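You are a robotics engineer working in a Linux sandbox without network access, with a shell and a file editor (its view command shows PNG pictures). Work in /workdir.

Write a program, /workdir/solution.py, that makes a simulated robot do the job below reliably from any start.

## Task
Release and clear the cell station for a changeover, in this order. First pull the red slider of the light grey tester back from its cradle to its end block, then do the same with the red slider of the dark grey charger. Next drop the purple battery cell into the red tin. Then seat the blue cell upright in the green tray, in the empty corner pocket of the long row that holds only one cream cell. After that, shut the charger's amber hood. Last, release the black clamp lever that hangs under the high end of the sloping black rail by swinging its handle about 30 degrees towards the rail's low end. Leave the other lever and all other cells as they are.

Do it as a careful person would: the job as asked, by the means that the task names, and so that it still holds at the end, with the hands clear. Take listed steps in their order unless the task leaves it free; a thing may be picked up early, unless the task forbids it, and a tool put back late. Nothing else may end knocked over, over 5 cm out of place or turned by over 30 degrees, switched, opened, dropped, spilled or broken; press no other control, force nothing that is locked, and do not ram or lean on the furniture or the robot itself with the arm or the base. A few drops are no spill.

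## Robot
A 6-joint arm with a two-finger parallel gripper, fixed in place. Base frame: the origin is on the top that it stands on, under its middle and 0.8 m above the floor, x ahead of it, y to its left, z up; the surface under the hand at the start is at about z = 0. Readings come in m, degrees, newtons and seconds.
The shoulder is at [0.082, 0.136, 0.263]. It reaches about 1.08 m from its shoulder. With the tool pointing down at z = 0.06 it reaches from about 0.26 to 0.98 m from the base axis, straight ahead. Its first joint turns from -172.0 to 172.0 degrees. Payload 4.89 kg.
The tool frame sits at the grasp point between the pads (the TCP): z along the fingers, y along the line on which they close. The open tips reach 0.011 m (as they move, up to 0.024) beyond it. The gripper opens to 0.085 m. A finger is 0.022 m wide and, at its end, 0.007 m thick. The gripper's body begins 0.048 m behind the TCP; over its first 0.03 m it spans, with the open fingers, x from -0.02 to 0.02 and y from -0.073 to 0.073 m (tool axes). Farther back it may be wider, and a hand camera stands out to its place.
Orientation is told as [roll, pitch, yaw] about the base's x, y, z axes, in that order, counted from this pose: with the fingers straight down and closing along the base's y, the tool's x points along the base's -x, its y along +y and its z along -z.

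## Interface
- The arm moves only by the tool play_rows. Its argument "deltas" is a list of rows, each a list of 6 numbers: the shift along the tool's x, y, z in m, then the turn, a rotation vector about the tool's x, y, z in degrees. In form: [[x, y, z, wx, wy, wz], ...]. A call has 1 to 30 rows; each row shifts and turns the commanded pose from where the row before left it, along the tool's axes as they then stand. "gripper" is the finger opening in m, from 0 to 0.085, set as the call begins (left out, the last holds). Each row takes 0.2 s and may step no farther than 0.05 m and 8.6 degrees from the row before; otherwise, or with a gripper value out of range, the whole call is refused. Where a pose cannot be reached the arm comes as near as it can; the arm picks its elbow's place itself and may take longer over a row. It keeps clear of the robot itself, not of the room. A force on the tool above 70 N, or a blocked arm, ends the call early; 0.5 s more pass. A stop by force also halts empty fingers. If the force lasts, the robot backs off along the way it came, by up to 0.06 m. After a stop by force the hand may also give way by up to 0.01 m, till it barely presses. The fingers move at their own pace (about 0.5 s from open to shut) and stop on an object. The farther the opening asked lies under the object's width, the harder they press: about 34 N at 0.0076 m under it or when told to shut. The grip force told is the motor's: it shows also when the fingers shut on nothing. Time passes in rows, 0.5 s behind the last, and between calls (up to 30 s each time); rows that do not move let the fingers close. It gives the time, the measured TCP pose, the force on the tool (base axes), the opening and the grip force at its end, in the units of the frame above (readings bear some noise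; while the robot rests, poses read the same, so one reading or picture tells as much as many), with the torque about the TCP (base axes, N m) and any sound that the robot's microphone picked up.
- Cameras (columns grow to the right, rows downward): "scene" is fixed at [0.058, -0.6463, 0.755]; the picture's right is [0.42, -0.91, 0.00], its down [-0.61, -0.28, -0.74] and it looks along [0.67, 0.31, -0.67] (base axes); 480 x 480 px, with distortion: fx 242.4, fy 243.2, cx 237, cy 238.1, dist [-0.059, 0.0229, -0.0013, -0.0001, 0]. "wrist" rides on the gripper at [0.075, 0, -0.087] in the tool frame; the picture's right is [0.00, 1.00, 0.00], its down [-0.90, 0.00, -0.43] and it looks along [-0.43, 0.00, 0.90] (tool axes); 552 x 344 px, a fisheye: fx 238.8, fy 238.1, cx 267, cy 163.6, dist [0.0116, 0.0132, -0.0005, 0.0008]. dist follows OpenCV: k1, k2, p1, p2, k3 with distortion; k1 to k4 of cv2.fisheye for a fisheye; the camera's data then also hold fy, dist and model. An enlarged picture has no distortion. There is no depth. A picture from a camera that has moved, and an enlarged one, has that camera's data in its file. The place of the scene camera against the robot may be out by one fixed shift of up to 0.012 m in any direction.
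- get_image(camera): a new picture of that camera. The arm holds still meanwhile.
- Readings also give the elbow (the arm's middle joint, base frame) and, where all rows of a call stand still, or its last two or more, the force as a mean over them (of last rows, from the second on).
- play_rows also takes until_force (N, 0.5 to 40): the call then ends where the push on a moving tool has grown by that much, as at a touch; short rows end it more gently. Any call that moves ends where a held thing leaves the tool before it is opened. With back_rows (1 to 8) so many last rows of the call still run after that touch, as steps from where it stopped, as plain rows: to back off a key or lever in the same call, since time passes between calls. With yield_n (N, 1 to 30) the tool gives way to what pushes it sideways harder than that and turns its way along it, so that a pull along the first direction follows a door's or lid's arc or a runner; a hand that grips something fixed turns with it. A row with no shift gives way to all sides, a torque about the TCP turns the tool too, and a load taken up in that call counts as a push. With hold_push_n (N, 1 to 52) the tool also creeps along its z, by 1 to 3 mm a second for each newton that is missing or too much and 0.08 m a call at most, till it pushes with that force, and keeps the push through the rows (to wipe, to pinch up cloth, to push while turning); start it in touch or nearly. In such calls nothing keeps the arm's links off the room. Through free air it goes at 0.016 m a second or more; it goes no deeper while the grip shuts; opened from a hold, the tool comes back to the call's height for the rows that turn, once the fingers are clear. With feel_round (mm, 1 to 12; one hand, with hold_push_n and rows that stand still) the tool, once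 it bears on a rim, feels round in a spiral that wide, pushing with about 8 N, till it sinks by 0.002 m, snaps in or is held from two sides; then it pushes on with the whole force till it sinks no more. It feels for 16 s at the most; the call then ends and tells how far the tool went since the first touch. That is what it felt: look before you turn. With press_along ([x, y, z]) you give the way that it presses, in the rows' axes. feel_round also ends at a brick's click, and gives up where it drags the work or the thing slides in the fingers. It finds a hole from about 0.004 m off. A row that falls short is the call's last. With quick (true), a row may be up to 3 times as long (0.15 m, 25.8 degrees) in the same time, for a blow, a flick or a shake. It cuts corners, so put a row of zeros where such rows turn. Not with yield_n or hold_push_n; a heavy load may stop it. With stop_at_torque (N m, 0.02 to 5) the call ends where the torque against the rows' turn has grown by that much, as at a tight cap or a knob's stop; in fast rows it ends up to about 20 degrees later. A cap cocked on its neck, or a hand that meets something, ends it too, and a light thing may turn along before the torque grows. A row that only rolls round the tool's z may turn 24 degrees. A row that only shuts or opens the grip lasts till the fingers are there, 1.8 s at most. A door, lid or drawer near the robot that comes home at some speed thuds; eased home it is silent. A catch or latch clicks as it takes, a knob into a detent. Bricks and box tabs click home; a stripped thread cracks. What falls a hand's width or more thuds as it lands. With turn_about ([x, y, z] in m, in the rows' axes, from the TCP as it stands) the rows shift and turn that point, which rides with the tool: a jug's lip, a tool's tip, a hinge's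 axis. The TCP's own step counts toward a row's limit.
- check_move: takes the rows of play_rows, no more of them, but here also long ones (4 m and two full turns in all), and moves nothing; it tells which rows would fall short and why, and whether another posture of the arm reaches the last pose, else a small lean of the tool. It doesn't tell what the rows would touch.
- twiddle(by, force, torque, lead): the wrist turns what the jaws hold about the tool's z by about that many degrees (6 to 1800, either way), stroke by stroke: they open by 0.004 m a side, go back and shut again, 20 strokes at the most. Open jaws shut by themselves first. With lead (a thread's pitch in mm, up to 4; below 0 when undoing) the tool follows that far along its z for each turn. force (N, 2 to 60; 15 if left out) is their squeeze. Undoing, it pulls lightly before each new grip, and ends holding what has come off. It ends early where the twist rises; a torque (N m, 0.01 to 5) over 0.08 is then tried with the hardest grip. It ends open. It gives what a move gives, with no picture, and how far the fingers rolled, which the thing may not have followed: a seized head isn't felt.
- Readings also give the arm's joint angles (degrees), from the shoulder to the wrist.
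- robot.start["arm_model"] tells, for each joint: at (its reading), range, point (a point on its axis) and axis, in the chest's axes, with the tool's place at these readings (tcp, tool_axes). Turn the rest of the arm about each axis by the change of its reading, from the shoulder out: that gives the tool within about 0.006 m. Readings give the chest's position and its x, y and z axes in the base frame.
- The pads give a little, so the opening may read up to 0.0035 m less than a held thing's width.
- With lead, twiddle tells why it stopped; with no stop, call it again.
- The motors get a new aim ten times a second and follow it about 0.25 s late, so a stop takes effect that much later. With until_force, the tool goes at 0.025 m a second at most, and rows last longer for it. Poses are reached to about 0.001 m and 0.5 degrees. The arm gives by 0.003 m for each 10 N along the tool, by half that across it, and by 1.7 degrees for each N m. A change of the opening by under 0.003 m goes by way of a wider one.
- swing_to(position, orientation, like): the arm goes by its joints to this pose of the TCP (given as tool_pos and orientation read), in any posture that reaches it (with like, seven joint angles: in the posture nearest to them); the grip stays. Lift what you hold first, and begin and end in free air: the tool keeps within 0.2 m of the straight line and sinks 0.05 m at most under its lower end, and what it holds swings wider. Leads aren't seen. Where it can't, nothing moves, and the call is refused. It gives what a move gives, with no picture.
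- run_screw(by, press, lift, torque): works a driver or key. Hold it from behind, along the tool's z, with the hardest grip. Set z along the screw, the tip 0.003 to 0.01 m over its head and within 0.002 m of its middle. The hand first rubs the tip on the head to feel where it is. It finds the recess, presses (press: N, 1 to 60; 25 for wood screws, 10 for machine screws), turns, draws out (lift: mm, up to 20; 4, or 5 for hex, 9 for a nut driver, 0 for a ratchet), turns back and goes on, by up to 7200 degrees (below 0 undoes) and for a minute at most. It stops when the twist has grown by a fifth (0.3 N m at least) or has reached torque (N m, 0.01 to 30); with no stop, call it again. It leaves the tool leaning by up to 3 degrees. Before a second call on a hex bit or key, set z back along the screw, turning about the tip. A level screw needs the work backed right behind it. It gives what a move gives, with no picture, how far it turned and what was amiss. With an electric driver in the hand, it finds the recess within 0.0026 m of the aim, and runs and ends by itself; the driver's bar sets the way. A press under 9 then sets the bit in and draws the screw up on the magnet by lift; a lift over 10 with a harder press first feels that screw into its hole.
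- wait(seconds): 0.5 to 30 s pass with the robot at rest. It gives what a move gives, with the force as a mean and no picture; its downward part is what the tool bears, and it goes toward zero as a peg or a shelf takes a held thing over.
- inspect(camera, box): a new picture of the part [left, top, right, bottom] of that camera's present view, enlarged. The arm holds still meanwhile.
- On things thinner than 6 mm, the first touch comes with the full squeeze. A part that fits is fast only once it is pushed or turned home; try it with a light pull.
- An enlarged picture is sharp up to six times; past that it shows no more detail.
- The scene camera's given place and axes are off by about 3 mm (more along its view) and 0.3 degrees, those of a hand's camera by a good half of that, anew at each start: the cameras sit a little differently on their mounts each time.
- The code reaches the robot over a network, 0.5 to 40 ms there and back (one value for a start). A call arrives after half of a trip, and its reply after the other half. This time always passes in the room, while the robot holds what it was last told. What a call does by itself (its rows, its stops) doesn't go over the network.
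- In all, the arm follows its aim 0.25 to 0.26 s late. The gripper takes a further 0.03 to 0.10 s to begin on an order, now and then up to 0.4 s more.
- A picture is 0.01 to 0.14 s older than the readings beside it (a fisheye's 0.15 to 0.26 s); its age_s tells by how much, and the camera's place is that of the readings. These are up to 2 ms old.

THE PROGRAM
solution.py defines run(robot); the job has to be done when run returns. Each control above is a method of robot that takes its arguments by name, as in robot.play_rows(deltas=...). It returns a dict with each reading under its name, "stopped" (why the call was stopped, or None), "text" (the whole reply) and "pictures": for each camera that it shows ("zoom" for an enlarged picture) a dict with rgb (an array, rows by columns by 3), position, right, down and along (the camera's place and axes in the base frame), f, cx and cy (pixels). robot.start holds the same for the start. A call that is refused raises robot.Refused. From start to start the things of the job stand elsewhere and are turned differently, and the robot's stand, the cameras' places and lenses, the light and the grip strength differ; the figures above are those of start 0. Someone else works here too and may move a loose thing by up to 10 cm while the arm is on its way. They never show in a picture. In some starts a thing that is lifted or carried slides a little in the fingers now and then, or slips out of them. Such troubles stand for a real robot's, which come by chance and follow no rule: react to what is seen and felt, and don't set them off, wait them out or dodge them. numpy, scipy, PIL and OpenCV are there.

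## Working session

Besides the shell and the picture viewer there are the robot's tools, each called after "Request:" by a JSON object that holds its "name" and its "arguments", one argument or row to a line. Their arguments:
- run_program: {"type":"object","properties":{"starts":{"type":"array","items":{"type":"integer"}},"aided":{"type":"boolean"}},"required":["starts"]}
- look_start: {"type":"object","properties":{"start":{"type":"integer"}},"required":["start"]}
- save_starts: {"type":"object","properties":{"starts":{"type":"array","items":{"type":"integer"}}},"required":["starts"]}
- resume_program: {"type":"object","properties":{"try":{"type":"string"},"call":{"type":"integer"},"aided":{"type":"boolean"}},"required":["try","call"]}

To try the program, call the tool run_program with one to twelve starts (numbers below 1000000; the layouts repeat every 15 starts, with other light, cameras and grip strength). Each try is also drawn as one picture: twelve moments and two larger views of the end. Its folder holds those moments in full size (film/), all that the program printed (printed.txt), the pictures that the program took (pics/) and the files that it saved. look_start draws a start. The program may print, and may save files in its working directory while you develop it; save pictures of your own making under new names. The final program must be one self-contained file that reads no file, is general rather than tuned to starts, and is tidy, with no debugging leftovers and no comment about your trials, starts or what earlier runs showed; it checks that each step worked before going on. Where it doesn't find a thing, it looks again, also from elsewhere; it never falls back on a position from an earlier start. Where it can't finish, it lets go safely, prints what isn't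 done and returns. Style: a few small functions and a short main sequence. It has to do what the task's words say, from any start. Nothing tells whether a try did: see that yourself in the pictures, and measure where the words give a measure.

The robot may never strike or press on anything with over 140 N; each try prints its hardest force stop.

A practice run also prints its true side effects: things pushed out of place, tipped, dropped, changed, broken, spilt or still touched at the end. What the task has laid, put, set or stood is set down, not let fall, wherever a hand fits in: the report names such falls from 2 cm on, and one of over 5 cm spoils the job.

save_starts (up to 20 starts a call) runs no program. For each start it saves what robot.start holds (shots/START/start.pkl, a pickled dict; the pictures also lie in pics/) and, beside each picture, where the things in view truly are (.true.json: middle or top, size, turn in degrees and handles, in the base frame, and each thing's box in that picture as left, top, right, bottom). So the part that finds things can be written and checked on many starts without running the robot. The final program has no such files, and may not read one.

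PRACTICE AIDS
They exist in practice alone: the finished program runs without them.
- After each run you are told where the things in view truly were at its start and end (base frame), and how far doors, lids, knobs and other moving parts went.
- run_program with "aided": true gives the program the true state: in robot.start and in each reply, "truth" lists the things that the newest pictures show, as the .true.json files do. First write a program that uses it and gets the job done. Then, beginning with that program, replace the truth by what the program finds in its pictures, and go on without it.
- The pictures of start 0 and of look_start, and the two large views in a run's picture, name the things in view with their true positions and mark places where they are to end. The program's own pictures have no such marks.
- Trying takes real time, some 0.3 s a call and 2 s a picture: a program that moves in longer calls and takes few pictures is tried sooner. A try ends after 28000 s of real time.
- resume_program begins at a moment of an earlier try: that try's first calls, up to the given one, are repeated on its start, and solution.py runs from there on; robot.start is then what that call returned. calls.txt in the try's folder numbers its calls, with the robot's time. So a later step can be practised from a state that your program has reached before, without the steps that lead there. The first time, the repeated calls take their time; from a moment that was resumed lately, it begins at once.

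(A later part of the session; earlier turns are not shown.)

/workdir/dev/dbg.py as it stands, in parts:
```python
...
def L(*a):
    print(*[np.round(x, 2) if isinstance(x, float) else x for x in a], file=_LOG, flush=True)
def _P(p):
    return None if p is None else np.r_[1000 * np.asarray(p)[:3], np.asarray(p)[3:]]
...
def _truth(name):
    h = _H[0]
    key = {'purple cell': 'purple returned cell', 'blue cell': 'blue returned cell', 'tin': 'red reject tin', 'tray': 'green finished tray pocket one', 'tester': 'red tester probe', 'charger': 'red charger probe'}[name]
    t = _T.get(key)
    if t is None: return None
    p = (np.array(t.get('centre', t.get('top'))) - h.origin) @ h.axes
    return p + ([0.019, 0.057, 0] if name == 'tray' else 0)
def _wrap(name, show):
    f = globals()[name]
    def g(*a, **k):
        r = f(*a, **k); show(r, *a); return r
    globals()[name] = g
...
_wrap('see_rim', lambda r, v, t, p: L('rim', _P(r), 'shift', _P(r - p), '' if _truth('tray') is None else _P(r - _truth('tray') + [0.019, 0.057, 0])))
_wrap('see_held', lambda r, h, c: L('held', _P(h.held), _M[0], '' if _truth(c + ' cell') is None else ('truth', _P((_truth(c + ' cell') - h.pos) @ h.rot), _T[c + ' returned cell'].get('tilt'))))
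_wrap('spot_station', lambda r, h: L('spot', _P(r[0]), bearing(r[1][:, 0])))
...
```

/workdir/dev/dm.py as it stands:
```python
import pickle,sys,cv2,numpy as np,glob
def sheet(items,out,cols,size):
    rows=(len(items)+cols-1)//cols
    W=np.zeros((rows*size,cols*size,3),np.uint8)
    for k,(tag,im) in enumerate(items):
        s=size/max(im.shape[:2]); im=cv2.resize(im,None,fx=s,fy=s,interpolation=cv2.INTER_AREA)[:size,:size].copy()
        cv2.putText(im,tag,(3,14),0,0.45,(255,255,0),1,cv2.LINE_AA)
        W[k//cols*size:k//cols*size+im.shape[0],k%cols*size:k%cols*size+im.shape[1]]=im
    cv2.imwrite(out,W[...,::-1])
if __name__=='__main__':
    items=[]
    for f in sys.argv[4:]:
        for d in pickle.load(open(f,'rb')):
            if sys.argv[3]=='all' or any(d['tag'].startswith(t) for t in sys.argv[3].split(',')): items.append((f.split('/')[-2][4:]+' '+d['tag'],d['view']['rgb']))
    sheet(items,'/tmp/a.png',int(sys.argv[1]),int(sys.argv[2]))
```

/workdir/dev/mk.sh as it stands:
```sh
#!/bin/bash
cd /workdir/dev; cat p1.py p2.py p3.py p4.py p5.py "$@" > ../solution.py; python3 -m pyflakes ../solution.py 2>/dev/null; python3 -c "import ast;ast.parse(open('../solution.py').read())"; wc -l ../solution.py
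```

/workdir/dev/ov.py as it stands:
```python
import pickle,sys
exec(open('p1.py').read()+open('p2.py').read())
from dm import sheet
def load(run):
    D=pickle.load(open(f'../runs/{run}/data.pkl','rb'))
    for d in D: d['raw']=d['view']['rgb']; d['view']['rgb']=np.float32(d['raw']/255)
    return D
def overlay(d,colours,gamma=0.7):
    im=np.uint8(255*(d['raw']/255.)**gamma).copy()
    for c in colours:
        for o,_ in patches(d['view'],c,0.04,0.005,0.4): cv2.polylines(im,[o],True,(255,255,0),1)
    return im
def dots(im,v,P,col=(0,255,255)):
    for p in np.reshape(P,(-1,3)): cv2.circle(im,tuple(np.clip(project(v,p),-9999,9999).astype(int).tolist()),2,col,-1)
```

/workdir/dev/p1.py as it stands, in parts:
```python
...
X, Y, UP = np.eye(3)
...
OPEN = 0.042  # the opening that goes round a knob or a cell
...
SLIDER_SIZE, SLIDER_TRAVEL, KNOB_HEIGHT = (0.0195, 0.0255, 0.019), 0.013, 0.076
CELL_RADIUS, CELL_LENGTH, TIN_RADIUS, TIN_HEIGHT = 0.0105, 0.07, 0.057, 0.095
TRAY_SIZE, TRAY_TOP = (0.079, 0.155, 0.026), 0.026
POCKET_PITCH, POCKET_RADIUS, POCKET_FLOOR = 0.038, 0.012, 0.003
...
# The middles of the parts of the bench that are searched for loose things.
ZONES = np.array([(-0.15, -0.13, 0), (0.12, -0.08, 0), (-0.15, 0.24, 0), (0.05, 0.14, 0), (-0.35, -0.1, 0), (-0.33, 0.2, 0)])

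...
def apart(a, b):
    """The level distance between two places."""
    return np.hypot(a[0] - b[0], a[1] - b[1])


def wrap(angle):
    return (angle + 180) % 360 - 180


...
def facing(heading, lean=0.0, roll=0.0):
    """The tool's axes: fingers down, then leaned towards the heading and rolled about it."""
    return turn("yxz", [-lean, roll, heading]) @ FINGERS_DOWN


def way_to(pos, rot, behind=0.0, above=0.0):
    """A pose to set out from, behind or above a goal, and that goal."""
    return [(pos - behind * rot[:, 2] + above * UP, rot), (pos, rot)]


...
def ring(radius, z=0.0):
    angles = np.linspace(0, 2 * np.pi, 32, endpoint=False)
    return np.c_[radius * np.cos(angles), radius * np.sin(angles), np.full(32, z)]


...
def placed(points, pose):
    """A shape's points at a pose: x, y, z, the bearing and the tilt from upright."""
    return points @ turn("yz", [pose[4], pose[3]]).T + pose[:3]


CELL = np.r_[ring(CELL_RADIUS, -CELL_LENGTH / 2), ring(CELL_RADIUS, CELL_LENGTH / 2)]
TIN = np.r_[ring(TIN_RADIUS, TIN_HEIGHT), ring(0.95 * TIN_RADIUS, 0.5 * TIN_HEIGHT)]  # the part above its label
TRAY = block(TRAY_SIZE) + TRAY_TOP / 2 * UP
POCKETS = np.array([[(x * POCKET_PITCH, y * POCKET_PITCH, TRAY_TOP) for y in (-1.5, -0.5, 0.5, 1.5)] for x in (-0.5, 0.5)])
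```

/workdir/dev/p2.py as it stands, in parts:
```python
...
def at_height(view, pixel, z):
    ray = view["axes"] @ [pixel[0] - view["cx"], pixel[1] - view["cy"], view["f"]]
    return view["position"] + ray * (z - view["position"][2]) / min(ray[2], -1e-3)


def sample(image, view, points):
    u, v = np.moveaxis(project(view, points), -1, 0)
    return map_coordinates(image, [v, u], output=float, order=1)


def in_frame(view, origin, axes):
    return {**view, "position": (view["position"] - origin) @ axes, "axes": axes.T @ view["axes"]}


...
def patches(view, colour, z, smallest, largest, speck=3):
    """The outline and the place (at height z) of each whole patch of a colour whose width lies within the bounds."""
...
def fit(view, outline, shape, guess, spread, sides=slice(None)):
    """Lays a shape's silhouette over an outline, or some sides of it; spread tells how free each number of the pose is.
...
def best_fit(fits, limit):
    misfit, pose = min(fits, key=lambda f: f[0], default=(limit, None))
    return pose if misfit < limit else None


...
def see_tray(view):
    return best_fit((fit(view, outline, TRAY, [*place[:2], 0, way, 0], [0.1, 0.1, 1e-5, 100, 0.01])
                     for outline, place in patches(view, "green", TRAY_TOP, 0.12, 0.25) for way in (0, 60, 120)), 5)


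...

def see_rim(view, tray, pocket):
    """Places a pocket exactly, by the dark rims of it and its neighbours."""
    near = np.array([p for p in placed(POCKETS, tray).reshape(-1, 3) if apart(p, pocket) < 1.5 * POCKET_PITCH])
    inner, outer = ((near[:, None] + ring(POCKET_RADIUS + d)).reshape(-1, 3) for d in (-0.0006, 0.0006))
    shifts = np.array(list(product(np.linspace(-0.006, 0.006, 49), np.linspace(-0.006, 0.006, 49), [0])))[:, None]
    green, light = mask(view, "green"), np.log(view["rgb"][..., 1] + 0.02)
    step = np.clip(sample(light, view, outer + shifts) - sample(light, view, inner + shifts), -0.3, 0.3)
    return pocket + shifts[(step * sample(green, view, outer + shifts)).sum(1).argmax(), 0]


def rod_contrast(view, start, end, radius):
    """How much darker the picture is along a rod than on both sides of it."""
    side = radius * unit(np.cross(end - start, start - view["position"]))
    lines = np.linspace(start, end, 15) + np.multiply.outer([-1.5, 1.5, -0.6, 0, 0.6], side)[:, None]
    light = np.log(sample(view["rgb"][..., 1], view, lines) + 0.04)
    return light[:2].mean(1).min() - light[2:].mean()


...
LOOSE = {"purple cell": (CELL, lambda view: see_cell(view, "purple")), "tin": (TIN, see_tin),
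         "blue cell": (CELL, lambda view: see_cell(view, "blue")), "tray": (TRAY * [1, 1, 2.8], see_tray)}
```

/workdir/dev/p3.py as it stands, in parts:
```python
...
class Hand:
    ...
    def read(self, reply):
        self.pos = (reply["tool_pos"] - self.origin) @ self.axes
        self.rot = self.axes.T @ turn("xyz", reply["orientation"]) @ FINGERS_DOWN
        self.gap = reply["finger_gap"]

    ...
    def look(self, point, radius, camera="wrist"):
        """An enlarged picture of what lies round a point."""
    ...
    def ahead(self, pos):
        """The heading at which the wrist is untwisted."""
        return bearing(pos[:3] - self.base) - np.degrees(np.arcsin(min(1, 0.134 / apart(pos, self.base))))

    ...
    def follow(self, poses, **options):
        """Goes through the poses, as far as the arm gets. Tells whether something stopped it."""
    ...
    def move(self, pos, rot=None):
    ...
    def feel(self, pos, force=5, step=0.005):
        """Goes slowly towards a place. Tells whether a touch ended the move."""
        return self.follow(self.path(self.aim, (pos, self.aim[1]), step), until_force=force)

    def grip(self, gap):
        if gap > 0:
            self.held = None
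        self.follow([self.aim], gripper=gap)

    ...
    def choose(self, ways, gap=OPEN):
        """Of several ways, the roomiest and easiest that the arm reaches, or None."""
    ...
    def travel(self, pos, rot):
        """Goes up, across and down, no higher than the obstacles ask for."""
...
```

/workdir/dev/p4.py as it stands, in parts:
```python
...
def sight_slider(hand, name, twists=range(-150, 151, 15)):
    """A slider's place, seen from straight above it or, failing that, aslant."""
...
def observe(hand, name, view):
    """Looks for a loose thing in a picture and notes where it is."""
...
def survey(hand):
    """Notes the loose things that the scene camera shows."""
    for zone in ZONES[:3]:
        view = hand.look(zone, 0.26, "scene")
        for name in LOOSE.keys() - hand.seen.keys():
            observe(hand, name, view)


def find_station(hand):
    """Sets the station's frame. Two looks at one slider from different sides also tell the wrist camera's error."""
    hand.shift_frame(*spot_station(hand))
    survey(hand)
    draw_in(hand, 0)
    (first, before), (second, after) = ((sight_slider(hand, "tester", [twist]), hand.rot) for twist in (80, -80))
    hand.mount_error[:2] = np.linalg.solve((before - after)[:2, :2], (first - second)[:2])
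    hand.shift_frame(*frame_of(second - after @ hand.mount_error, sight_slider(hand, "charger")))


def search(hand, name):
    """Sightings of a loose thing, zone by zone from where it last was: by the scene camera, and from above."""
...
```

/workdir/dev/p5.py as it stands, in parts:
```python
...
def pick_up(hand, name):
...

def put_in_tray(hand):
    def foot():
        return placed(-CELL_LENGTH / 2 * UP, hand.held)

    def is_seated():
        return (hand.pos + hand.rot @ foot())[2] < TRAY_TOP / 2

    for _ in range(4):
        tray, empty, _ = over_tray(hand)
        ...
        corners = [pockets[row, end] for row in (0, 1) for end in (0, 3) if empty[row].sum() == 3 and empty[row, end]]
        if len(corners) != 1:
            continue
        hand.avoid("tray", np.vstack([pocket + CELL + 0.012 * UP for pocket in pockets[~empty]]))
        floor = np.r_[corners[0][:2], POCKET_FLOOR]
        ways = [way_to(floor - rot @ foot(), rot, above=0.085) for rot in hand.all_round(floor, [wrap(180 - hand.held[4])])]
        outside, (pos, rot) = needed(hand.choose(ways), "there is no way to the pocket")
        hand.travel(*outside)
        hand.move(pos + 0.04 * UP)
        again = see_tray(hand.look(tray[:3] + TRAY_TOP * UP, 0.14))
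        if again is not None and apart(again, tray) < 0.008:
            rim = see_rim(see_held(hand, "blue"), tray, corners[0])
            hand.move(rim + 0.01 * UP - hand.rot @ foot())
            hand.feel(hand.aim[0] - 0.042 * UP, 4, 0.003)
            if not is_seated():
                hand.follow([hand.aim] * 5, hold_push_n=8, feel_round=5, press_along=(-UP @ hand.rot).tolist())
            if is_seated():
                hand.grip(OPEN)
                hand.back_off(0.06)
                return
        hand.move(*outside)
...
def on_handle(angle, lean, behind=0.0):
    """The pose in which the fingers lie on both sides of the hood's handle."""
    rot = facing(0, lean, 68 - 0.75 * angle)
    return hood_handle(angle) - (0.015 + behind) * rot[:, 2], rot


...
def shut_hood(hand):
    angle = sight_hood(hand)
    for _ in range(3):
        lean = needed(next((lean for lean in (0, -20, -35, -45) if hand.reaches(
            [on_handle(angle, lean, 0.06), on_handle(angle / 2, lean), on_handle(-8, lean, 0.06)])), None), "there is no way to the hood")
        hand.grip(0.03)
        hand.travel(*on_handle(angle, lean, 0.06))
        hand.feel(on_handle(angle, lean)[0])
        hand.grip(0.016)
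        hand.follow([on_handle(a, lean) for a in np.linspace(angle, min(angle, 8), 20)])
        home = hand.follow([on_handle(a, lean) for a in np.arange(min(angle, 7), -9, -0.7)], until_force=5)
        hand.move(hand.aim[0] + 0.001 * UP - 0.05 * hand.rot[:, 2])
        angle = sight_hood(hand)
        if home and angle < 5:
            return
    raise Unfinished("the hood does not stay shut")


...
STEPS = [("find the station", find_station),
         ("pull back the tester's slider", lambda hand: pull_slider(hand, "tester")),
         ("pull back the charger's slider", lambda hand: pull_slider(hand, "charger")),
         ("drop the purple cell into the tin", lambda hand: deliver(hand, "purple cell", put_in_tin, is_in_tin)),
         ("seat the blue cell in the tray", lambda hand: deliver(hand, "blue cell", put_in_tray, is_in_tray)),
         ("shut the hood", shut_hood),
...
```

View /tmp/a.png

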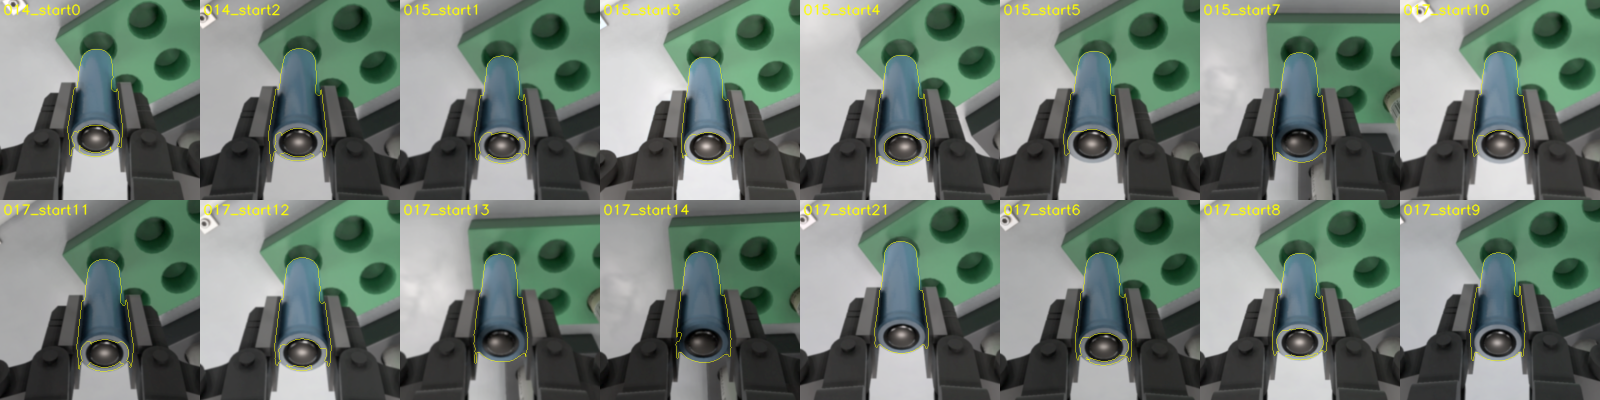

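```bash
cd /workdir/dev; grep -h thud ../runs/01[457]*/log.txt | cut -c1-160 | head -12; python3 - <<'E'
def sub(f,a,b):
    s=open(f).read(); assert s.count(a)==1,(f,a,s.count(a)); open(f,'w').write(s.replace(a,b))
s=open('p2.py').read()
a=s.index('def see_rim'); b=s.index('def rod_contrast')
s=s[:a]+'''def dark_discs(view, circles, shifts):
    """The shift at which pairs of circles best part a dark inside from a lighter outside."""
    light = np.log(view["rgb"][..., 1] + 0.02)
    inside, outside = (sample(light, view, circle.reshape(-1, 3) + shifts[:, None]) for circle in circles)
    return shifts[np.clip(outside - inside, -0.3, 0.3).sum(1).argmax()]


def see_rim(view, tray, pocket):
    """Places a pocket exactly, by the rims of it and its neighbours."""
    near = np.array([p for p in placed(POCKETS, tray).reshape(-1, 3) if apart(p, pocket) < 1.5 * POCKET_PITCH])
    shifts = np.array(list(product(np.linspace(-0.006, 0.006, 49), np.linspace(-0.006, 0.006, 49), [0])))
    return pocket + dark_discs(view, [near[:, None] + ring(POCKET_RADIUS + d) for d in (-0.0006, 0.0006)], shifts)


def see_held(view, held):
    """The pose of the blue cell in the fingers: its cap tells how far it has slid, its foot how it has swung."""
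    shifts = np.array(list(product([0], np.linspace(-0.002, 0.002, 9), np.linspace(-0.004, 0.018, 67))))
    cap = placed(CAP, held) + dark_discs(view, [placed(ring(CAP_RADIUS + d) + CAP, held) for d in (-0.0006, 0.0006)], shifts)
    pose = best_fit((fit(view, outline, CELL - CAP, [*cap, *held[3:]], [1e-4, 0.003, 1e-4, 0.01, 10], slice(18, 31))
                     for outline, _ in patches(view, "blue", held[2], 0.03, 0.13)), 2)
    return held if pose is None else np.r_[placed(-CAP, pose), pose[3:]]


'''+s[b:]
open('p2.py','w').write(s)
sub('p2.py','''    return view["position"] + ray * (z - view["position"][2]) / min(ray[2], -1e-3)''','''    return view["position"] + ray * min(abs((z - view["position"][2]) / ray[2]), 1)''')
sub('p1.py','CELL_RADIUS, CELL_LENGTH, TIN_RADIUS, TIN_HEIGHT = 0.0105, 0.07, 0.057, 0.095','CELL_RADIUS, CELL_LENGTH, CAP_RADIUS, TIN_RADIUS, TIN_HEIGHT = 0.0105, 0.07, 0.0078, 0.057, 0.095')
sub('p1.py','TIN = np.r_','CAP = CELL_LENGTH / 2 * UP\nTIN = np.r_')
E
cat > tv4.py <<'E'
exec(open('ov.py').read())
import glob
np.set_printoptions(suppress=True,precision=1,linewidth=200)
items=[]
for f in sorted(glob.glob('../runs/01[457]*/data.pkl')):
    r=f.split('/')[-2]; D=load(r)
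    for i,d in enumerate(D):
        if 'see_held' in d['tag']:
            v=d['view']; h=d['held']; T=d['T']['blue returned cell']; t=(np.array(T['centre'])-d['origin'])@d['axes']; t=(t-d['pos'])@d['rot']
            vt=in_frame(v,d['pos'],d['rot']); p=see_held(vt,h)
            tray=see_tray(D[i-1]['view']); tp=(np.array(d['T']['green finished tray pocket one']['top'])-d['origin'])@d['axes']
            pk=min(placed(POCKETS,tray).reshape(-1,3),key=lambda q:apart(q,tp)); rim=see_rim(v,tray,pk)
            im=overlay(d,[]); dots(im,vt,placed(ring(CAP_RADIUS)+CAP,p)); dots(im,vt,placed(ring(CELL_RADIUS)-CAP,p)); dots(im,v,rim+ring(POCKET_RADIUS),(255,0,0))
            items.append((r,im[90:410,116:436]))
            foot=d['pos']+d['rot']@placed(-CAP,p); tf=d['pos']+d['rot']@(t+0.035*np.array([np.sin(np.radians(5 if 'start21' in r else 0)),0,1]))
            print(f'{r} {1000*h[:3]} -> {1000*p[:3]} tilt {wrap(p[4]-180):.1f} truth {1000*t} {T.get("tilt")} rim err {1000*(rim-tp)[:2]} rel {1000*((rim-tp)-(foot-tf))[:2]}')
sheet(items,'/tmp/a.png',6,260)
E
python3 tv4.py
```

```text
  #130 t171 23 {'until_force': 5} [-326.3  -67.    76.1] e [-0.5  1.2 13.7] F [ 1.8 -3.3  2.4] g 0.02 j -112 -82 stopped in row 15: touch heard: thud
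  #123 t169 23 {'until_force': 5} [-331.2  -65.5   76.5] e [-0.2  3.6 13.8] F [0.9 0.7 1.2] g 0.02 j -74 -84 stopped in row 14: touch heard: thud
  #123 t172 23 {'until_force': 5} [-330.7  -66.3   76.2] e [ 0.3  2.7 13.5] F [0.6 0.1 0.8] g 0.02 j -74 -84 stopped in row 15: touch heard: thud
  #144 t178 23 {'until_force': 5} [-330.4  -66.6   76.2] e [ 0.6  2.5 13.5] F [-0.2 -0.2  1.6] g 0.02 j -35 -87 stopped in row 15: touch heard: thud
  #122 t165 23 {'until_force': 5} [-331.4  -66.5   76.3] e [-0.4  2.6 13.6] F [-0.5  0.1  1.1] g 0.02 j -74 -84 stopped in row 15: touch heard: thud
  #125 t164 23 {'until_force': 5} [-332.   -66.6   76.5] e [-1.   2.4 13.8] F [ 0.5 -1.1  0.7] g 0.02 j -74 -84 stopped in row 14: touch heard: thud
  #133 t170 23 {'until_force': 5} [-330.5  -67.2   76.3] e [ 0.5  1.9 13.6] F [ 0.7 -1.   2. ] g 0.02 j -82 -88 stopped in row 14: touch heard: thud
  #124 t175 23 {'until_force': 5} [-330.1  -65.7   76.6] e [ 0.9  3.3 13.9] F [0.4 0.3 1.5] g 0.02 j -82 -87 stopped in row 14: touch heard: thud
  #133 t170 23 {'until_force': 5} [-326.4  -66.5   76.2] e [-0.6  1.7 13.8] F [ 0.5 -2.2  2.9] g 0.02 j -112 -82 stopped in row 16: touch heard: thud
  #125 t163 23 {'until_force': 5} [-330.3  -65.6   76.5] e [ 0.7  3.5 13.8] F [-0.3  0.9  1.3] g 0.02 j -75 -84 stopped in row 14: touch heard: thud
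  #136 t184 23 {'until_force': 5} [-331.1  -66.5   76.7] e [-0.1  2.5 14. ] F [0.6 0.1 1.5] g 0.02 j -31 -85 stopped in row 14: touch heard: thud
014_start0 [ 0.6 -0.  28.5] -> [ 0.3 -0.8 30.1] tilt -0.2 truth [-0.6  0.3 29.5] 1 rim err [-0.9 -0.7] rel [ 0.4 -0.2]
014_start2 [-0.9 -0.  30. ] -> [ 0.  -0.3 30.3] tilt 1.3 truth [ 0.4 -0.1 31. ] 0 rim err [-0.4  0.6] rel [0.1 0.5]
015_start1 [-0.7 -0.  29.3] -> [-1.4  0.4 29.9] tilt -1.3 truth [-1.7  0.2 30.7] 0 rim err [1.1 0.5] rel [0.6 0.5]
015_start3 [-0.2  0.  29.8] -> [-1.  -0.4 30.8] tilt -1.4 truth [-0.7 -0.1 29.8] 0 rim err [-0.2 -0.9] rel [-1.1 -0. ]
015_start4 [-0.3  0.  29.7] -> [-0.3 -0.  30. ] tilt 0.0 truth [-0.5 -0.1 29.5] 0 rim err [0.3 0.2] rel [0.4 0.1]
015_start5 [-0.6  0.  29.9] -> [-0.2 -1.3 29.5] tilt 0.3 truth [ 1.2  0.1 29.8] 1 rim err [ 0.5 -0.8] rel [0.1 1. ]
015_start7 [-0.6  0.  30.5] -> [-0.9 -0.3 31.5] tilt -0.5 truth [-0.2 -0.  30.8] 0 rim err [0.4 0.1] rel [-0.7  0.4]
017_start10 [-0.5 -0.  29.8] -> [-0.1 -0.3 30.4] tilt 0.5 truth [ 1.5 -0.2 29.7] 0 rim err [ 1.  -0.3] rel [-0.   0.6]
017_start11 [-0.4 -0.  30.6] -> [-0.4  0.5 29.9] tilt -0.0 truth [-0.9 -0.7 30.3] 0 rim err [0.3 0.6] rel [ 0.  -0.7]
017_start12 [ 0.1 -0.  30.2] -> [ 0.5  1.1 29.5] tilt 0.7 truth [ 1.   0.2 29.7] 0 rim err [0.4 1.6] rel [-0.1  0.9]
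017_start13 [ 0.2  0.  28.7] -> [-0.1 -1.  31.4] tilt -0.5 truth [-0.1 -0.2 30.6] 0 rim err [ 0.2 -0.2] rel [-0.   0.5]
017_start14 [ 0.4  0.  29.6] -> [ 0.4 -0.8 30.9] tilt 0.2 truth [ 1.9 -0.6 29.5] 1 rim err [ 0.8 -0.2] rel [-0.5  0. ]
017_start21 [ 0.2 -0.  29.7] -> [ 3.2 -1.  35.5] tilt 4.9 truth [ 3.5  0.3 33.3] 5 rim err [-0.9 -0.7] rel [-0.5  0.6]
017_start6 [ 0.   0.  29.2] -> [ 0.1 -1.3 28.2] tilt 0.1 truth [-0.   0.3 29.5] 0 rim err [-0.4 -0.2] rel [0.6 1. ]
017_start8 [ 0.1  0.  29.2] -> [-0.1 -0.2 32.8] tilt -0.4 truth [-0.9  0.  32.2] 0 rim err [-0.9  0.9] rel [-0.3  0.7]
017_start9 [-1.5  0.  29.9] -> [-2.1 -0.1 31.2] tilt -1.2 truth [-1.8  0.1 29.7] 0 rim err [-0.3 -0.3] rel [-1.1  0.3]
```

View /tmp/a.png

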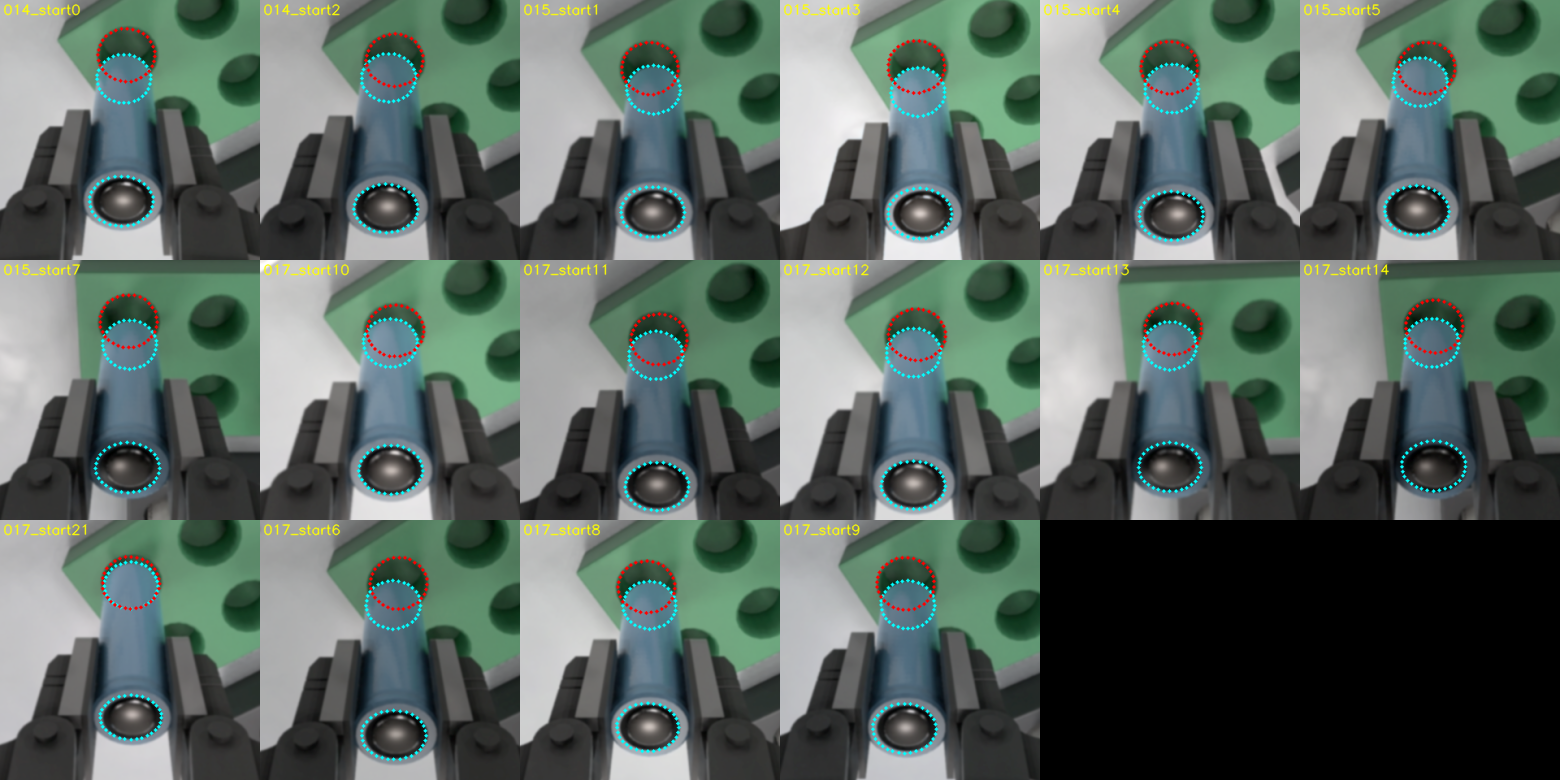

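```bash
cd /workdir/dev; python3 - <<'E'
def sub(f,a,b):
    s=open(f).read(); assert s.count(a)==1,(f,a,s.count(a)); open(f,'w').write(s.replace(a,b))
sub('p2.py','''    return view["position"] + ray * min(abs((z - view["position"][2]) / ray[2]), 1)''','''    share = (z - view["position"][2]) / ray[2]
    return view["position"] + ray * (share if share > 0 else 1)''')
E
for s in 11 13 21 6; do echo == $s; awk '/^picked/{n++} n==2' ../runs/017_start$s/log.txt | grep -E '^obs|choose|look|empty|check' | sed '/put_in_tray/,$d' | cut -c1-90 | sed 's/  */ /g' | paste -sd'|' ; done; python3 - <<'E'
exec(open('ov.py').read())
items=[]
for s in (11,13,21,6):
    for d in load(f'017_start{s}'):
        if d['held'] is not None and 'close_in' in d['tag'] and d['pos'][0]>0 and d['pos'][1]<0.2 and abs(d['held'][0])<0.004 or d['held'] is not None and 'search' in d['tag']:
            items.append((f'{s} '+d['tag'],overlay(d,['green'])))
sheet(items[:18],'/tmp/a.png',6,260)
E
```

```text
== 11
 look 15 search scene|obs tray None misfit -1.0 truth [131.9 99.6 3. ]| choose [-150. -130. 250.] head -71 lean 0 room 163| look 16 search wrist|obs tray None misfit -1.0 truth [131.9 99.6 3. ]| choose [-350. -100. 250.] head -72 lean 0 room 133| look 17 search wrist|obs tray None misfit -1.0 truth [131.9 99.6 3. ]| choose [120. -80. 250.] head -24 lean 20 room 135| look 18 search wrist|obs tray None misfit -1.0 truth [131.9 99.6 3. ]| choose [ 50. 140. 250.] head -29 lean 20 room 104| look 19 search wrist|obs tray [133.2 99.9 -0. 0.5 0. ] misfit 0.65 err [ 1.3 0.3 -3. ]| choose [144. 100. 191.9] head 1 lean 12 room 54| look 20 close_in wrist|obs tray [131. 100.2 -0. 0.2 0. ] misfit 1.7 err [-0.9 0.6 -3. ]| choose [141.8 100.3 191.9] head 0 lean 12 room 54|empty [[1, 1, 1, 0], [1, 1, 0, 0]] 1.7|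 choose [111.7 43.5 68.6] head -33 lean 0 room 2
== 13
 look 16 search scene|obs tray None misfit -1.0 truth [131.1 131.6 3. ]| choose [-150. -130. 250.] head -17 lean 0 room 164| look 17 search wrist|obs tray None misfit -1.0 truth [131.1 131.6 3. ]| choose [-350. -100. 250.] head -22 lean 0 room 133| look 18 search wrist|obs tray None misfit 5.71 truth [131.1 131.6 3. ]| choose [ 50. 140. 250.] head -30 lean 0 room 94| look 19 search wrist|obs tray [134.6 130.6 -0. 0.1 0. ] misfit 2.41 err [ 3.6 -1. -3. ]| choose [179.6 130.7 186. ] head 0 lean 0 room 43| look 20 close_in wrist|obs tray [132.3 131.3 -0. -0.2 0. ] misfit 1.39 err [ 1.2 -0.3 -3. ]| choose [177.3 131.2 186. ] head 0 lean 0 room 43|empty [[1, 1, 1, 0], [1, 1, 0, 0]] 1.39| choose [113.1 74.4 66.7] head -2 lean 0 room 2
== 21
 look 17 search scene|obs tray None misfit -1.0 truth [132.6 81.4 3. ]| choose [-150. -130. 250.] head -25 lean 0 room 163| look 18 search wrist|obs tray [129.3 78.1 -0. 0.1 0. ] misfit 2.04 err [-3.3 -3.3 -3. ]| choose [105.4 78.1 190.5] head 0 lean 24 room 57| look 19 close_in wrist|obs tray [133.5 81. -0. 0.3 0. ] misfit 1.73 err [ 0.9 -0.4 -3. ]| choose [109.6 80.9 190.5] head 0 lean 24 room 57|empty [[1, 1, 1, 0], [1, 1, 0, 0]] 1.73| choose [114.8 23.9 67.7] head -33 lean 0 room 2
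== 6
 look 17 search scene|obs tray None misfit -1.0 truth [132.4 81.5 3. ]| choose [-150. -130. 250.] head -25 lean 0 room 163| look 18 search wrist|obs tray [133.4 82.3 -0. 0.3 0. ] misfit 1.48 err [ 1. 0.8 -3. ]| choose [109.5 82.1 190.5] head 0 lean 24 room 58| look 19 close_in wrist|obs tray [131.6 80.3 0. 0.4 0. ] misfit 1.45 err [-0.9 -1.2 -3. ]| choose [107.6 80.2 190.5] head 0 lean 24 room 58|empty [[1, 1, 1, 0], [1, 1, 0, 0]] 1.45| choose [113. 23.2 67.2] head -33 lean 0 room 2
```

View /tmp/a.png

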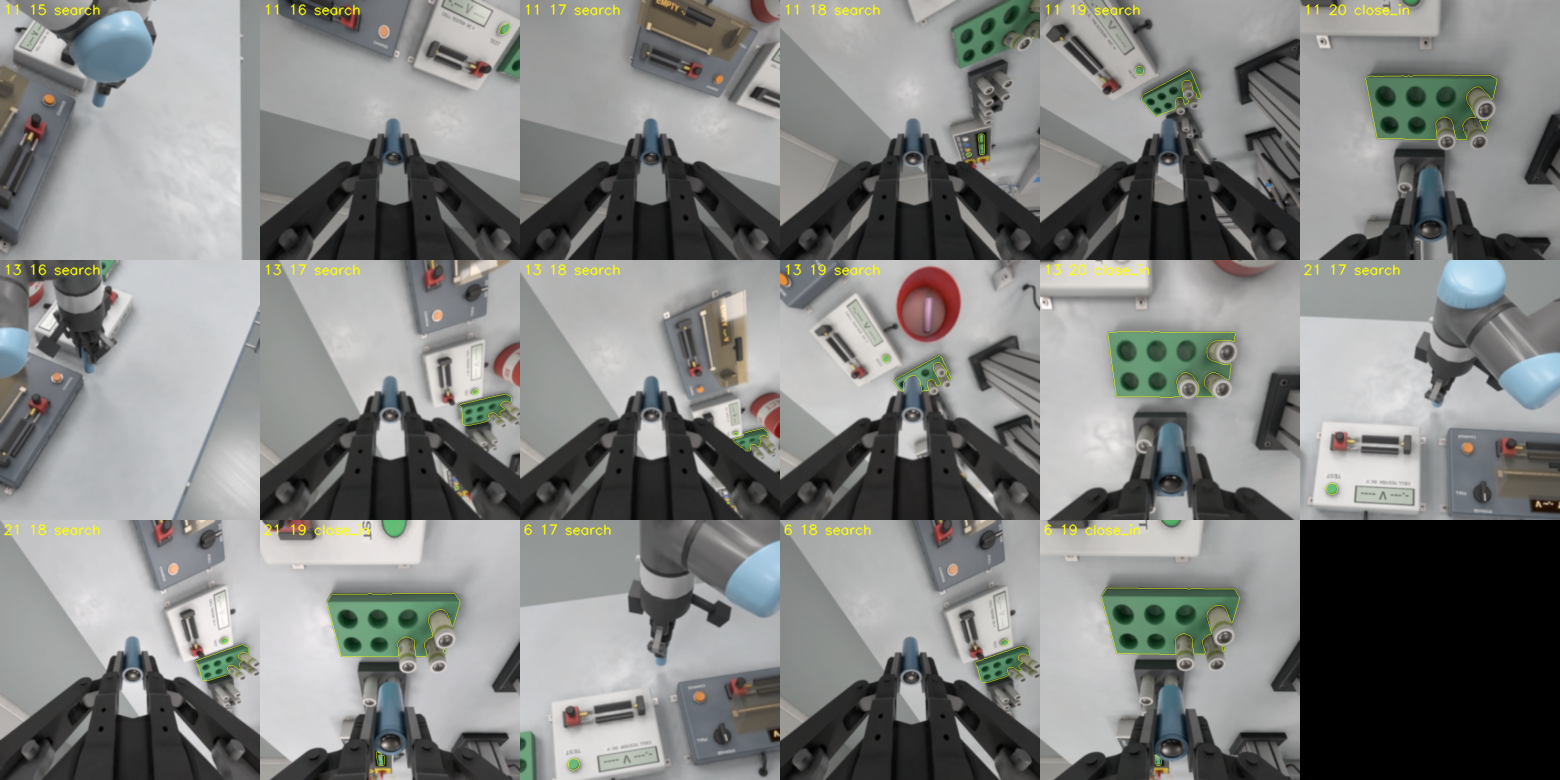

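```bash
cd /workdir/dev; python3 - <<'E'
def sub(f,a,b):
    s=open(f).read(); assert s.count(a)==1,(f,a,s.count(a)); open(f,'w').write(s.replace(a,b))
sub('p1.py','ZONES = np.array([(-0.15, -0.13, 0), (0.12, -0.08, 0), (-0.15, 0.24, 0), (0.05, 0.14, 0), (-0.35, -0.1, 0), (-0.33, 0.2, 0)])','ZONES = np.array([(-0.15, -0.13, 0), (0.08, 0.1, 0), (-0.15, 0.24, 0), (0.15, -0.13, 0), (-0.38, -0.12, 0), (-0.33, 0.2, 0)])')
sub('p4.py','''    for zone in ZONES[:3]:
        view = hand.look(zone, 0.26, "scene")
        for name in LOOSE.keys() - hand.seen.keys():
            observe(hand, name, view)
''','''    for zone in ZONES[:4]:
        if unseen := LOOSE.keys() - hand.seen.keys():
            view = hand.look(zone, 0.26, "scene")
            for name in unseen:
                observe(hand, name, view)
''')
sub('p4.py','''sight_slider(hand, "charger")))
''','''sight_slider(hand, "charger")))
    survey(hand)
''')
s=open('p5.py').read()
a=s.index('def see_held'); b=s.index('def put_in_tray')
s=s[:a]+s[b:]
open('p5.py','w').write(s)
sub('p5.py','''        hand.move(pos + 0.04 * UP)
        again = see_tray(hand.look(tray[:3] + TRAY_TOP * UP, 0.14))
        if again is not None and apart(again, tray) < 0.008:
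            rim = see_rim(see_held(hand, "blue"), tray, corners[0])
''','''        hand.feel(pos + 0.04 * UP, 4)
        again = see_tray(hand.look(tray[:3] + TRAY_TOP * UP, 0.14))
        view = hand.look(hand.pos + hand.rot @ hand.held[:3], 0.06)
        hand.held = see_held(in_frame(view, hand.pos, hand.rot), hand.held)
        if again is not None and apart(again, tray) < 0.008 and apart(*placed(np.array([CAP, -CAP]), hand.held) @ hand.rot.T) < 0.004:
            rim = see_rim(view, tray, corners[0])
''')
sub('p5.py','''        hand.grip(0.016)
''','''        hand.grip(0.012)
''')
sub('p5.py','''        home = hand.follow([on_handle(a, lean) for a in np.arange(min(angle, 7), -9, -0.7)], until_force=5)
''','''        hand.follow([on_handle(a, lean) for a in np.arange(min(angle, 7), -7, -0.5)], until_force=12)
        home = hand.pos[2] < on_handle(1.5, lean)[0][2]
''')
sub('dbg.py','''_wrap('see_held', lambda r, h, c: L('held', _P(h.held), _M[0], '' if _truth(c + ' cell') is None else ('truth', _P((_truth(c + ' cell') - h.pos) @ h.rot), _T[c + ' returned cell'].get('tilt'))))''','''_wrap('see_held', lambda r, v, h: L('held', _P(r), _M[0]))''')
E
cat > q3.py <<'E'


def _drop(hand):
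    pick_up(hand, "blue cell")
    hand.travel(np.array([-0.08, -0.13, 0.175]), facing(hand.ahead(np.array([-0.08, -0.13, 0])), 6))
    hand.grip(OPEN)
    for k in range(3):
        hand.robot.wait(seconds=2)
        observe(hand, "blue cell", hand.look(ZONES[0], 0.26, "scene"))
        L(_T['blue returned cell'])
    cell = next(search(hand, "blue cell"))
    for side, lean in product((0, 180), (0, -30, 30)):
        rot = facing(cell[3] + side, lean)
        way = hand.choose([way_to(cell[:3] + 0.013 * UP, rot, 0.07)])
        if way:
            hand.travel(*way[0]); observe(hand, "blue cell", hand.look(cell[:3], 0.06))
STEPS[1:] = [('drop', _drop)]
E
./mk.sh dbg.py q3.py
```

```text
902 ../solution.py
```

Request:
{"name": "run_program", "arguments": {
  "starts": [4,12],
  "aided": true
}}

```text
start 4: the program crashed; ended at 67 s after 65 calls; force stops 0; side effects: none; picture: runs/018_start4/film.png
truly, at the start (base frame, m): red tester probe middle [0.607, -0.328, 0.056], slid to 0.013 (shut 0.0, open 0.013); red charger probe middle [0.316, -0.332, 0.056], slid to 0.013 (shut 0.0, open 0.013); purple returned cell middle [0.399, -0.47, 0.035], turned -152.0 degrees; red reject tin middle [0.361, -0.111, 0.048], turned 161.0 degrees; blue returned cell middle [0.45, -0.495, 0.035], turned 0.0 degrees; green finished tray pocket one top [0.721, -0.377, 0.003], turned 0.0 degrees; amber charger hood middle [0.277, -0.268, 0.093], turned to 80.0 degrees (shut 0.0, open 80.0); left black clamp lever middle [0.914, -0.05, 0.209], turned to -0.0 degrees (shut 0.0, open 32.0); green test button middle [0.628, -0.247, 0.045], slid to -0.0 (shut 0.0, open 0.003); black charge dial middle [0.378, -0.253, 0.049], turned to 0.0 degrees (shut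 0.0, open 90.0); orange charge button middle [0.398, -0.33, 0.045], slid to -0.0 (shut 0.0, open 0.003); labelled cell middle [0.721, -0.263, 0.038], turned 63.0 degrees
truly, at the end (base frame, m): red tester probe middle [0.607, -0.328, 0.056], slid to 0.013 (shut 0.0, open 0.013); red charger probe middle [0.316, -0.332, 0.056], slid to 0.013 (shut 0.0, open 0.013); purple returned cell middle [0.399, -0.47, 0.035], turned -152.0 degrees; red reject tin middle [0.361, -0.111, 0.048], turned 161.0 degrees; blue returned cell middle [0.565, -0.516, 0.011], turned 32.0 degrees; green finished tray pocket one top [0.721, -0.377, 0.003], turned 0.0 degrees; amber charger hood middle [0.277, -0.268, 0.093], turned to 80.0 degrees (shut 0.0, open 80.0); left black clamp lever middle [0.914, -0.05, 0.209], turned to -0.0 degrees (shut 0.0, open 32.0); black charge dial middle [0.378, -0.253, 0.049], turned to 0.0 degrees (shut 0.0, open 90.0); charger contact pin middle [0.221, -0.332, 0.054], slid to -0.0 (shut 0.0, open 0.004); orange charge button middle [0.398, -0.33, 0.045], slid to -0.0 (shut 0.0, open 0.003); green test button middle [0.628, -0.247, 0.045], slid to -0.0 (shut 0.0, open 0.003)
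truly, parts that move: red tester probe slides from 0 (shut) to 13 (open) mm: 13 at the start, 13 to 13 on the way, 13 at the end; red charger probe slides from 0 (shut) to 13 (open) mm: 13 at the start, 13 to 13 on the way, 13 at the end; amber charger hood turns from 0 (shut) to 80 (open) degrees: 80 at the start, 80 to 80 on the way, 80 at the end; left black clamp lever turns from 0 (shut) to 32 (open) degrees: -0 at the start, -0 to -0 on the way, -0 at the end; green test button slides from 0 (shut) to 3 (open) mm: -0 at the start, -0 to -0 on the way, -0 at the end; black charge dial turns from 0 (shut) to 90 (open) degrees: 0 at the start, 0 to 0 on the way, 0 at the end; orange charge button slides from 0 (shut) to 3 (open) mm: -0 at the start, -0 to -0 on the way, -0 at the end; top left drawer slides from 0 (shut) to 380 (open) mm: 0 at the start, 0 to 0 on the way, 0 at the end
Traceback (most recent call last):
  File "solution.py", line 882, in run
    _run(_Spy(robot))
    ~~~~^^^^^^^^^^^^^
  File "solution.py", line 792, in run
    step(hand)
    ~~~~^^^^^^
  File "solution.py", line 896, in _drop
    cell = next(search(hand, "blue cell"))
StopIteration

start 12: the program ran to its end; ended at 60 s after 50 calls; force stops 0; side effects: flat cell was dropped, not set down; picture: runs/018_start12/film.png
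truly, at the start (base frame, m): red tester probe middle [0.707, -0.328, 0.056], slid to 0.013 (shut 0.0, open 0.013); red charger probe middle [0.416, -0.332, 0.056], slid to 0.013 (shut 0.0, open 0.013); purple returned cell middle [0.588, -0.427, 0.035], turned 14.0 degrees; red reject tin middle [0.535, 0.043, 0.048], turned -26.0 degrees; blue returned cell middle [0.55, -0.423, 0.035], turned 0.0 degrees; green finished tray pocket one top [0.821, -0.305, 0.003], turned 0.0 degrees; amber charger hood middle [0.377, -0.268, 0.093], turned to 80.0 degrees (shut 0.0, open 80.0); left black clamp lever middle [1.014, -0.05, 0.209], turned to -0.0 degrees (shut 0.0, open 32.0); green test button middle [0.728, -0.247, 0.045], slid to -0.0 (shut 0.0, open 0.003); labelled cell middle [0.821, -0.191, 0.038], turned 63.0 degrees; black charge dial middle [0.478, -0.253, 0.049], turned to 0.0 degrees (shut 0.0, open 90.0); labelled cell middle [0.859, -0.191, 0.038], turned -46.0 degrees; labelled cell middle [0.859, -0.229, 0.038], turned -71.0 degrees; orange charge button middle [0.498, -0.33, 0.045], slid to -0.0 (shut 0.0, open 0.003); green finished tray middle [0.84, -0.248, 0.013], turned 0.0 degrees
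truly, at the end (base frame, m): red tester probe middle [0.707, -0.328, 0.056], slid to 0.013 (shut 0.0, open 0.013); red charger probe middle [0.416, -0.332, 0.056], slid to 0.013 (shut 0.0, open 0.013); purple returned cell middle [0.588, -0.427, 0.035], turned 14.0 degrees; red reject tin middle [0.535, 0.043, 0.048], turned -26.0 degrees; blue returned cell middle [0.66, -0.533, 0.011], turned 21.0 degrees; green finished tray pocket one top [0.821, -0.305, 0.003], turned 0.0 degrees; amber charger hood middle [0.377, -0.268, 0.093], turned to 80.0 degrees (shut 0.0, open 80.0); left black clamp lever middle [1.014, -0.05, 0.209], turned to -0.0 degrees (shut 0.0, open 32.0); green test button middle [0.728, -0.247, 0.045], slid to -0.0 (shut 0.0, open 0.003); labelled cell middle [0.821, -0.191, 0.038], turned 63.0 degrees; labelled cell middle [0.859, -0.229, 0.038], turned -71.0 degrees; labelled cell middle [0.859, -0.191, 0.038], turned -46.0 degrees; green finished tray middle [0.84, -0.248, 0.013], turned 0.0 degrees; new cell middle [0.933, -0.246, 0.038], turned -141.0 degrees; new cell middle [0.933, -0.284, 0.038], turned -20.0 degrees; new cell middle [0.971, -0.246, 0.038], turned 136.0 degrees
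truly, parts that move: red tester probe slides from 0 (shut) to 13 (open) mm: 13 at the start, 13 to 13 on the way, 13 at the end; red charger probe slides from 0 (shut) to 13 (open) mm: 13 at the start, 13 to 13 on the way, 13 at the end; amber charger hood turns from 0 (shut) to 80 (open) degrees: 80 at the start, 80 to 80 on the way, 80 at the end; left black clamp lever turns from 0 (shut) to 32 (open) degrees: -0 at the start, -0 to -0 on the way, -0 at the end; green test button slides from 0 (shut) to 3 (open) mm: -0 at the start, -0 to -0 on the way, -0 at the end; black charge dial turns from 0 (shut) to 90 (open) degrees: 0 at the start, 0 to 0 on the way, 0 at the end; orange charge button slides from 0 (shut) to 3 (open) mm: -0 at the start, -0 to -0 on the way, -0 at the end; charger contact pin slides from 0 (shut) to 4 (open) mm: -0 at the start, -0 to -0 on the way, -0 at the end
All steps are done.
```

```bash
cd /workdir/dev; for s in 4 12; do sed -n '/^picked/,$p' ../runs/018_start$s/log.txt | grep -E '^obs|^\{|gripper|wait|seconds' | cut -c1-190; done; python3 - <<'E'
exec(open('ov.py').read())
items=[]
for s in (4,12):
    D=[d for d in load(f'018_start{s}') if 'search' in d['tag'] or '_drop' in d['tag']]
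    for d in (D[2:8] if s==4 else D[2:]):
        items.append((f'{s} '+d['tag'],overlay(d,['blue'])))
sheet(items[:18],'/tmp/a.png',5,320)
E
```

```text
  #34 t41 1 {'gripper': 0.042} [ -78.8 -130.1  173.8] e [ 0.9 -0.1 -0.9] F [ 0.3  0.1 -1.1] g 0.04 j -56 0  heard: thud
  #35 t43 0 {'seconds': 2} [ -78.8 -130.1  173.8] e [ 0.9 -0.1 -0.9] F [-0.1 -0.4  0.7] g 0.04 j -56 0 
obs blue cell None misfit 6.12 truth [ -43.4 -188.5   11. ]
{'name': 'blue returned cell', 'centre': [0.565, -0.516, 0.011], 'size': [0.021, 0.021, 0.07], 'yaw': 32.0, 'tilt': 90, 'foot_top_z': [-0.003, 0.025]}
  #37 t46 0 {'seconds': 2} [ -78.8 -130.1  173.8] e [ 0.9 -0.1 -0.9] F [0.  0.4 0.6] g 0.04 j -56 0 
obs blue cell None misfit 6.12 truth [ -43.4 -188.5   11. ]
{'name': 'blue returned cell', 'centre': [0.565, -0.516, 0.011], 'size': [0.021, 0.021, 0.07], 'yaw': 32.0, 'tilt': 90, 'foot_top_z': [-0.003, 0.025]}
  #39 t48 0 {'seconds': 2} [ -78.8 -130.1  173.8] e [ 0.9 -0.1 -0.9] F [-0.8  0.9 -0.8] g 0.04 j -56 0 
obs blue cell None misfit 6.13 truth [ -43.4 -188.5   11. ]
{'name': 'blue returned cell', 'centre': [0.565, -0.516, 0.011], 'size': [0.021, 0.021, 0.07], 'yaw': 32.0, 'tilt': 90, 'foot_top_z': [-0.003, 0.025]}
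obs blue cell None misfit 6.16 truth [ -43.4 -188.5   11. ]
obs blue cell None misfit 1.85 truth [ -43.4 -188.5   11. ]
obs blue cell None misfit 10.43 truth [ -43.4 -188.5   11. ]
obs blue cell None misfit 5.27 truth [ -43.4 -188.5   11. ]
obs blue cell None misfit 5.34 truth [ -43.4 -188.5   11. ]
obs blue cell None misfit -1.0 truth [ -43.4 -188.5   11. ]
obs blue cell None misfit -1.0 truth [ -43.4 -188.5   11. ]
obs blue cell None misfit 6.19 truth [ -43.4 -188.5   11. ]
obs blue cell None misfit 6.83 truth [ -43.4 -188.5   11. ]
obs blue cell None misfit -1.0 truth [ -43.4 -188.5   11. ]
obs blue cell None misfit -1.0 truth [ -43.4 -188.5   11. ]
obs blue cell None misfit -1.0 truth [ -43.4 -188.5   11. ]
obs blue cell None misfit -1.0 truth [ -43.4 -188.5   11. ]
  #34 t44 1 {'gripper': 0.042} [ -79.3 -128.8  175.6] e [0.5 0.9 0.5] F [0.1 0.4 0. ] g 0.04 j -49 0  heard: thud
  #35 t47 0 {'seconds': 2} [ -79.3 -128.8  175.5] e [0.5 0.9 0.3] F [-0.   0.6  0.5] g 0.04 j -49 0 
obs blue cell None misfit 6.57 truth [ -48.  -205.5   11. ]
{'name': 'blue returned cell', 'centre': [0.66, -0.533, 0.011], 'size': [0.021, 0.021, 0.07], 'yaw': 21.0, 'tilt': 90, 'foot_top_z': [-0.003, 0.024]}
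  #37 t49 0 {'seconds': 2} [ -79.3 -128.8  175.5] e [0.5 0.9 0.3] F [-0.3  0.3  0.5] g 0.04 j -49 0 
obs blue cell None misfit 6.58 truth [ -48.  -205.5   11. ]
{'name': 'blue returned cell', 'centre': [0.66, -0.533, 0.011], 'size': [0.021, 0.021, 0.07], 'yaw': 21.0, 'tilt': 90, 'foot_top_z': [-0.003, 0.024]}
  #39 t52 0 {'seconds': 2} [ -79.3 -128.8  175.5] e [0.5 0.9 0.3] F [-0.3 -0.   0.5] g 0.04 j -49 0 
obs blue cell None misfit 6.58 truth [ -48.  -205.5   11. ]
{'name': 'blue returned cell', 'centre': [0.66, -0.533, 0.011], 'size': [0.021, 0.021, 0.07], 'yaw': 21.0, 'tilt': 90, 'foot_top_z': [-0.003, 0.024]}
obs blue cell None misfit 6.53 truth [ -48.  -205.5   11. ]
obs blue cell None misfit 2.1 truth [ -48.  -205.5   11. ]
obs blue cell None misfit 8.02 truth [ -48.  -205.5   11. ]
obs blue cell [1270.8  400.6   12.4   38.4   99.5] misfit 0.79 err [1318.8  606.1    1.4]
```

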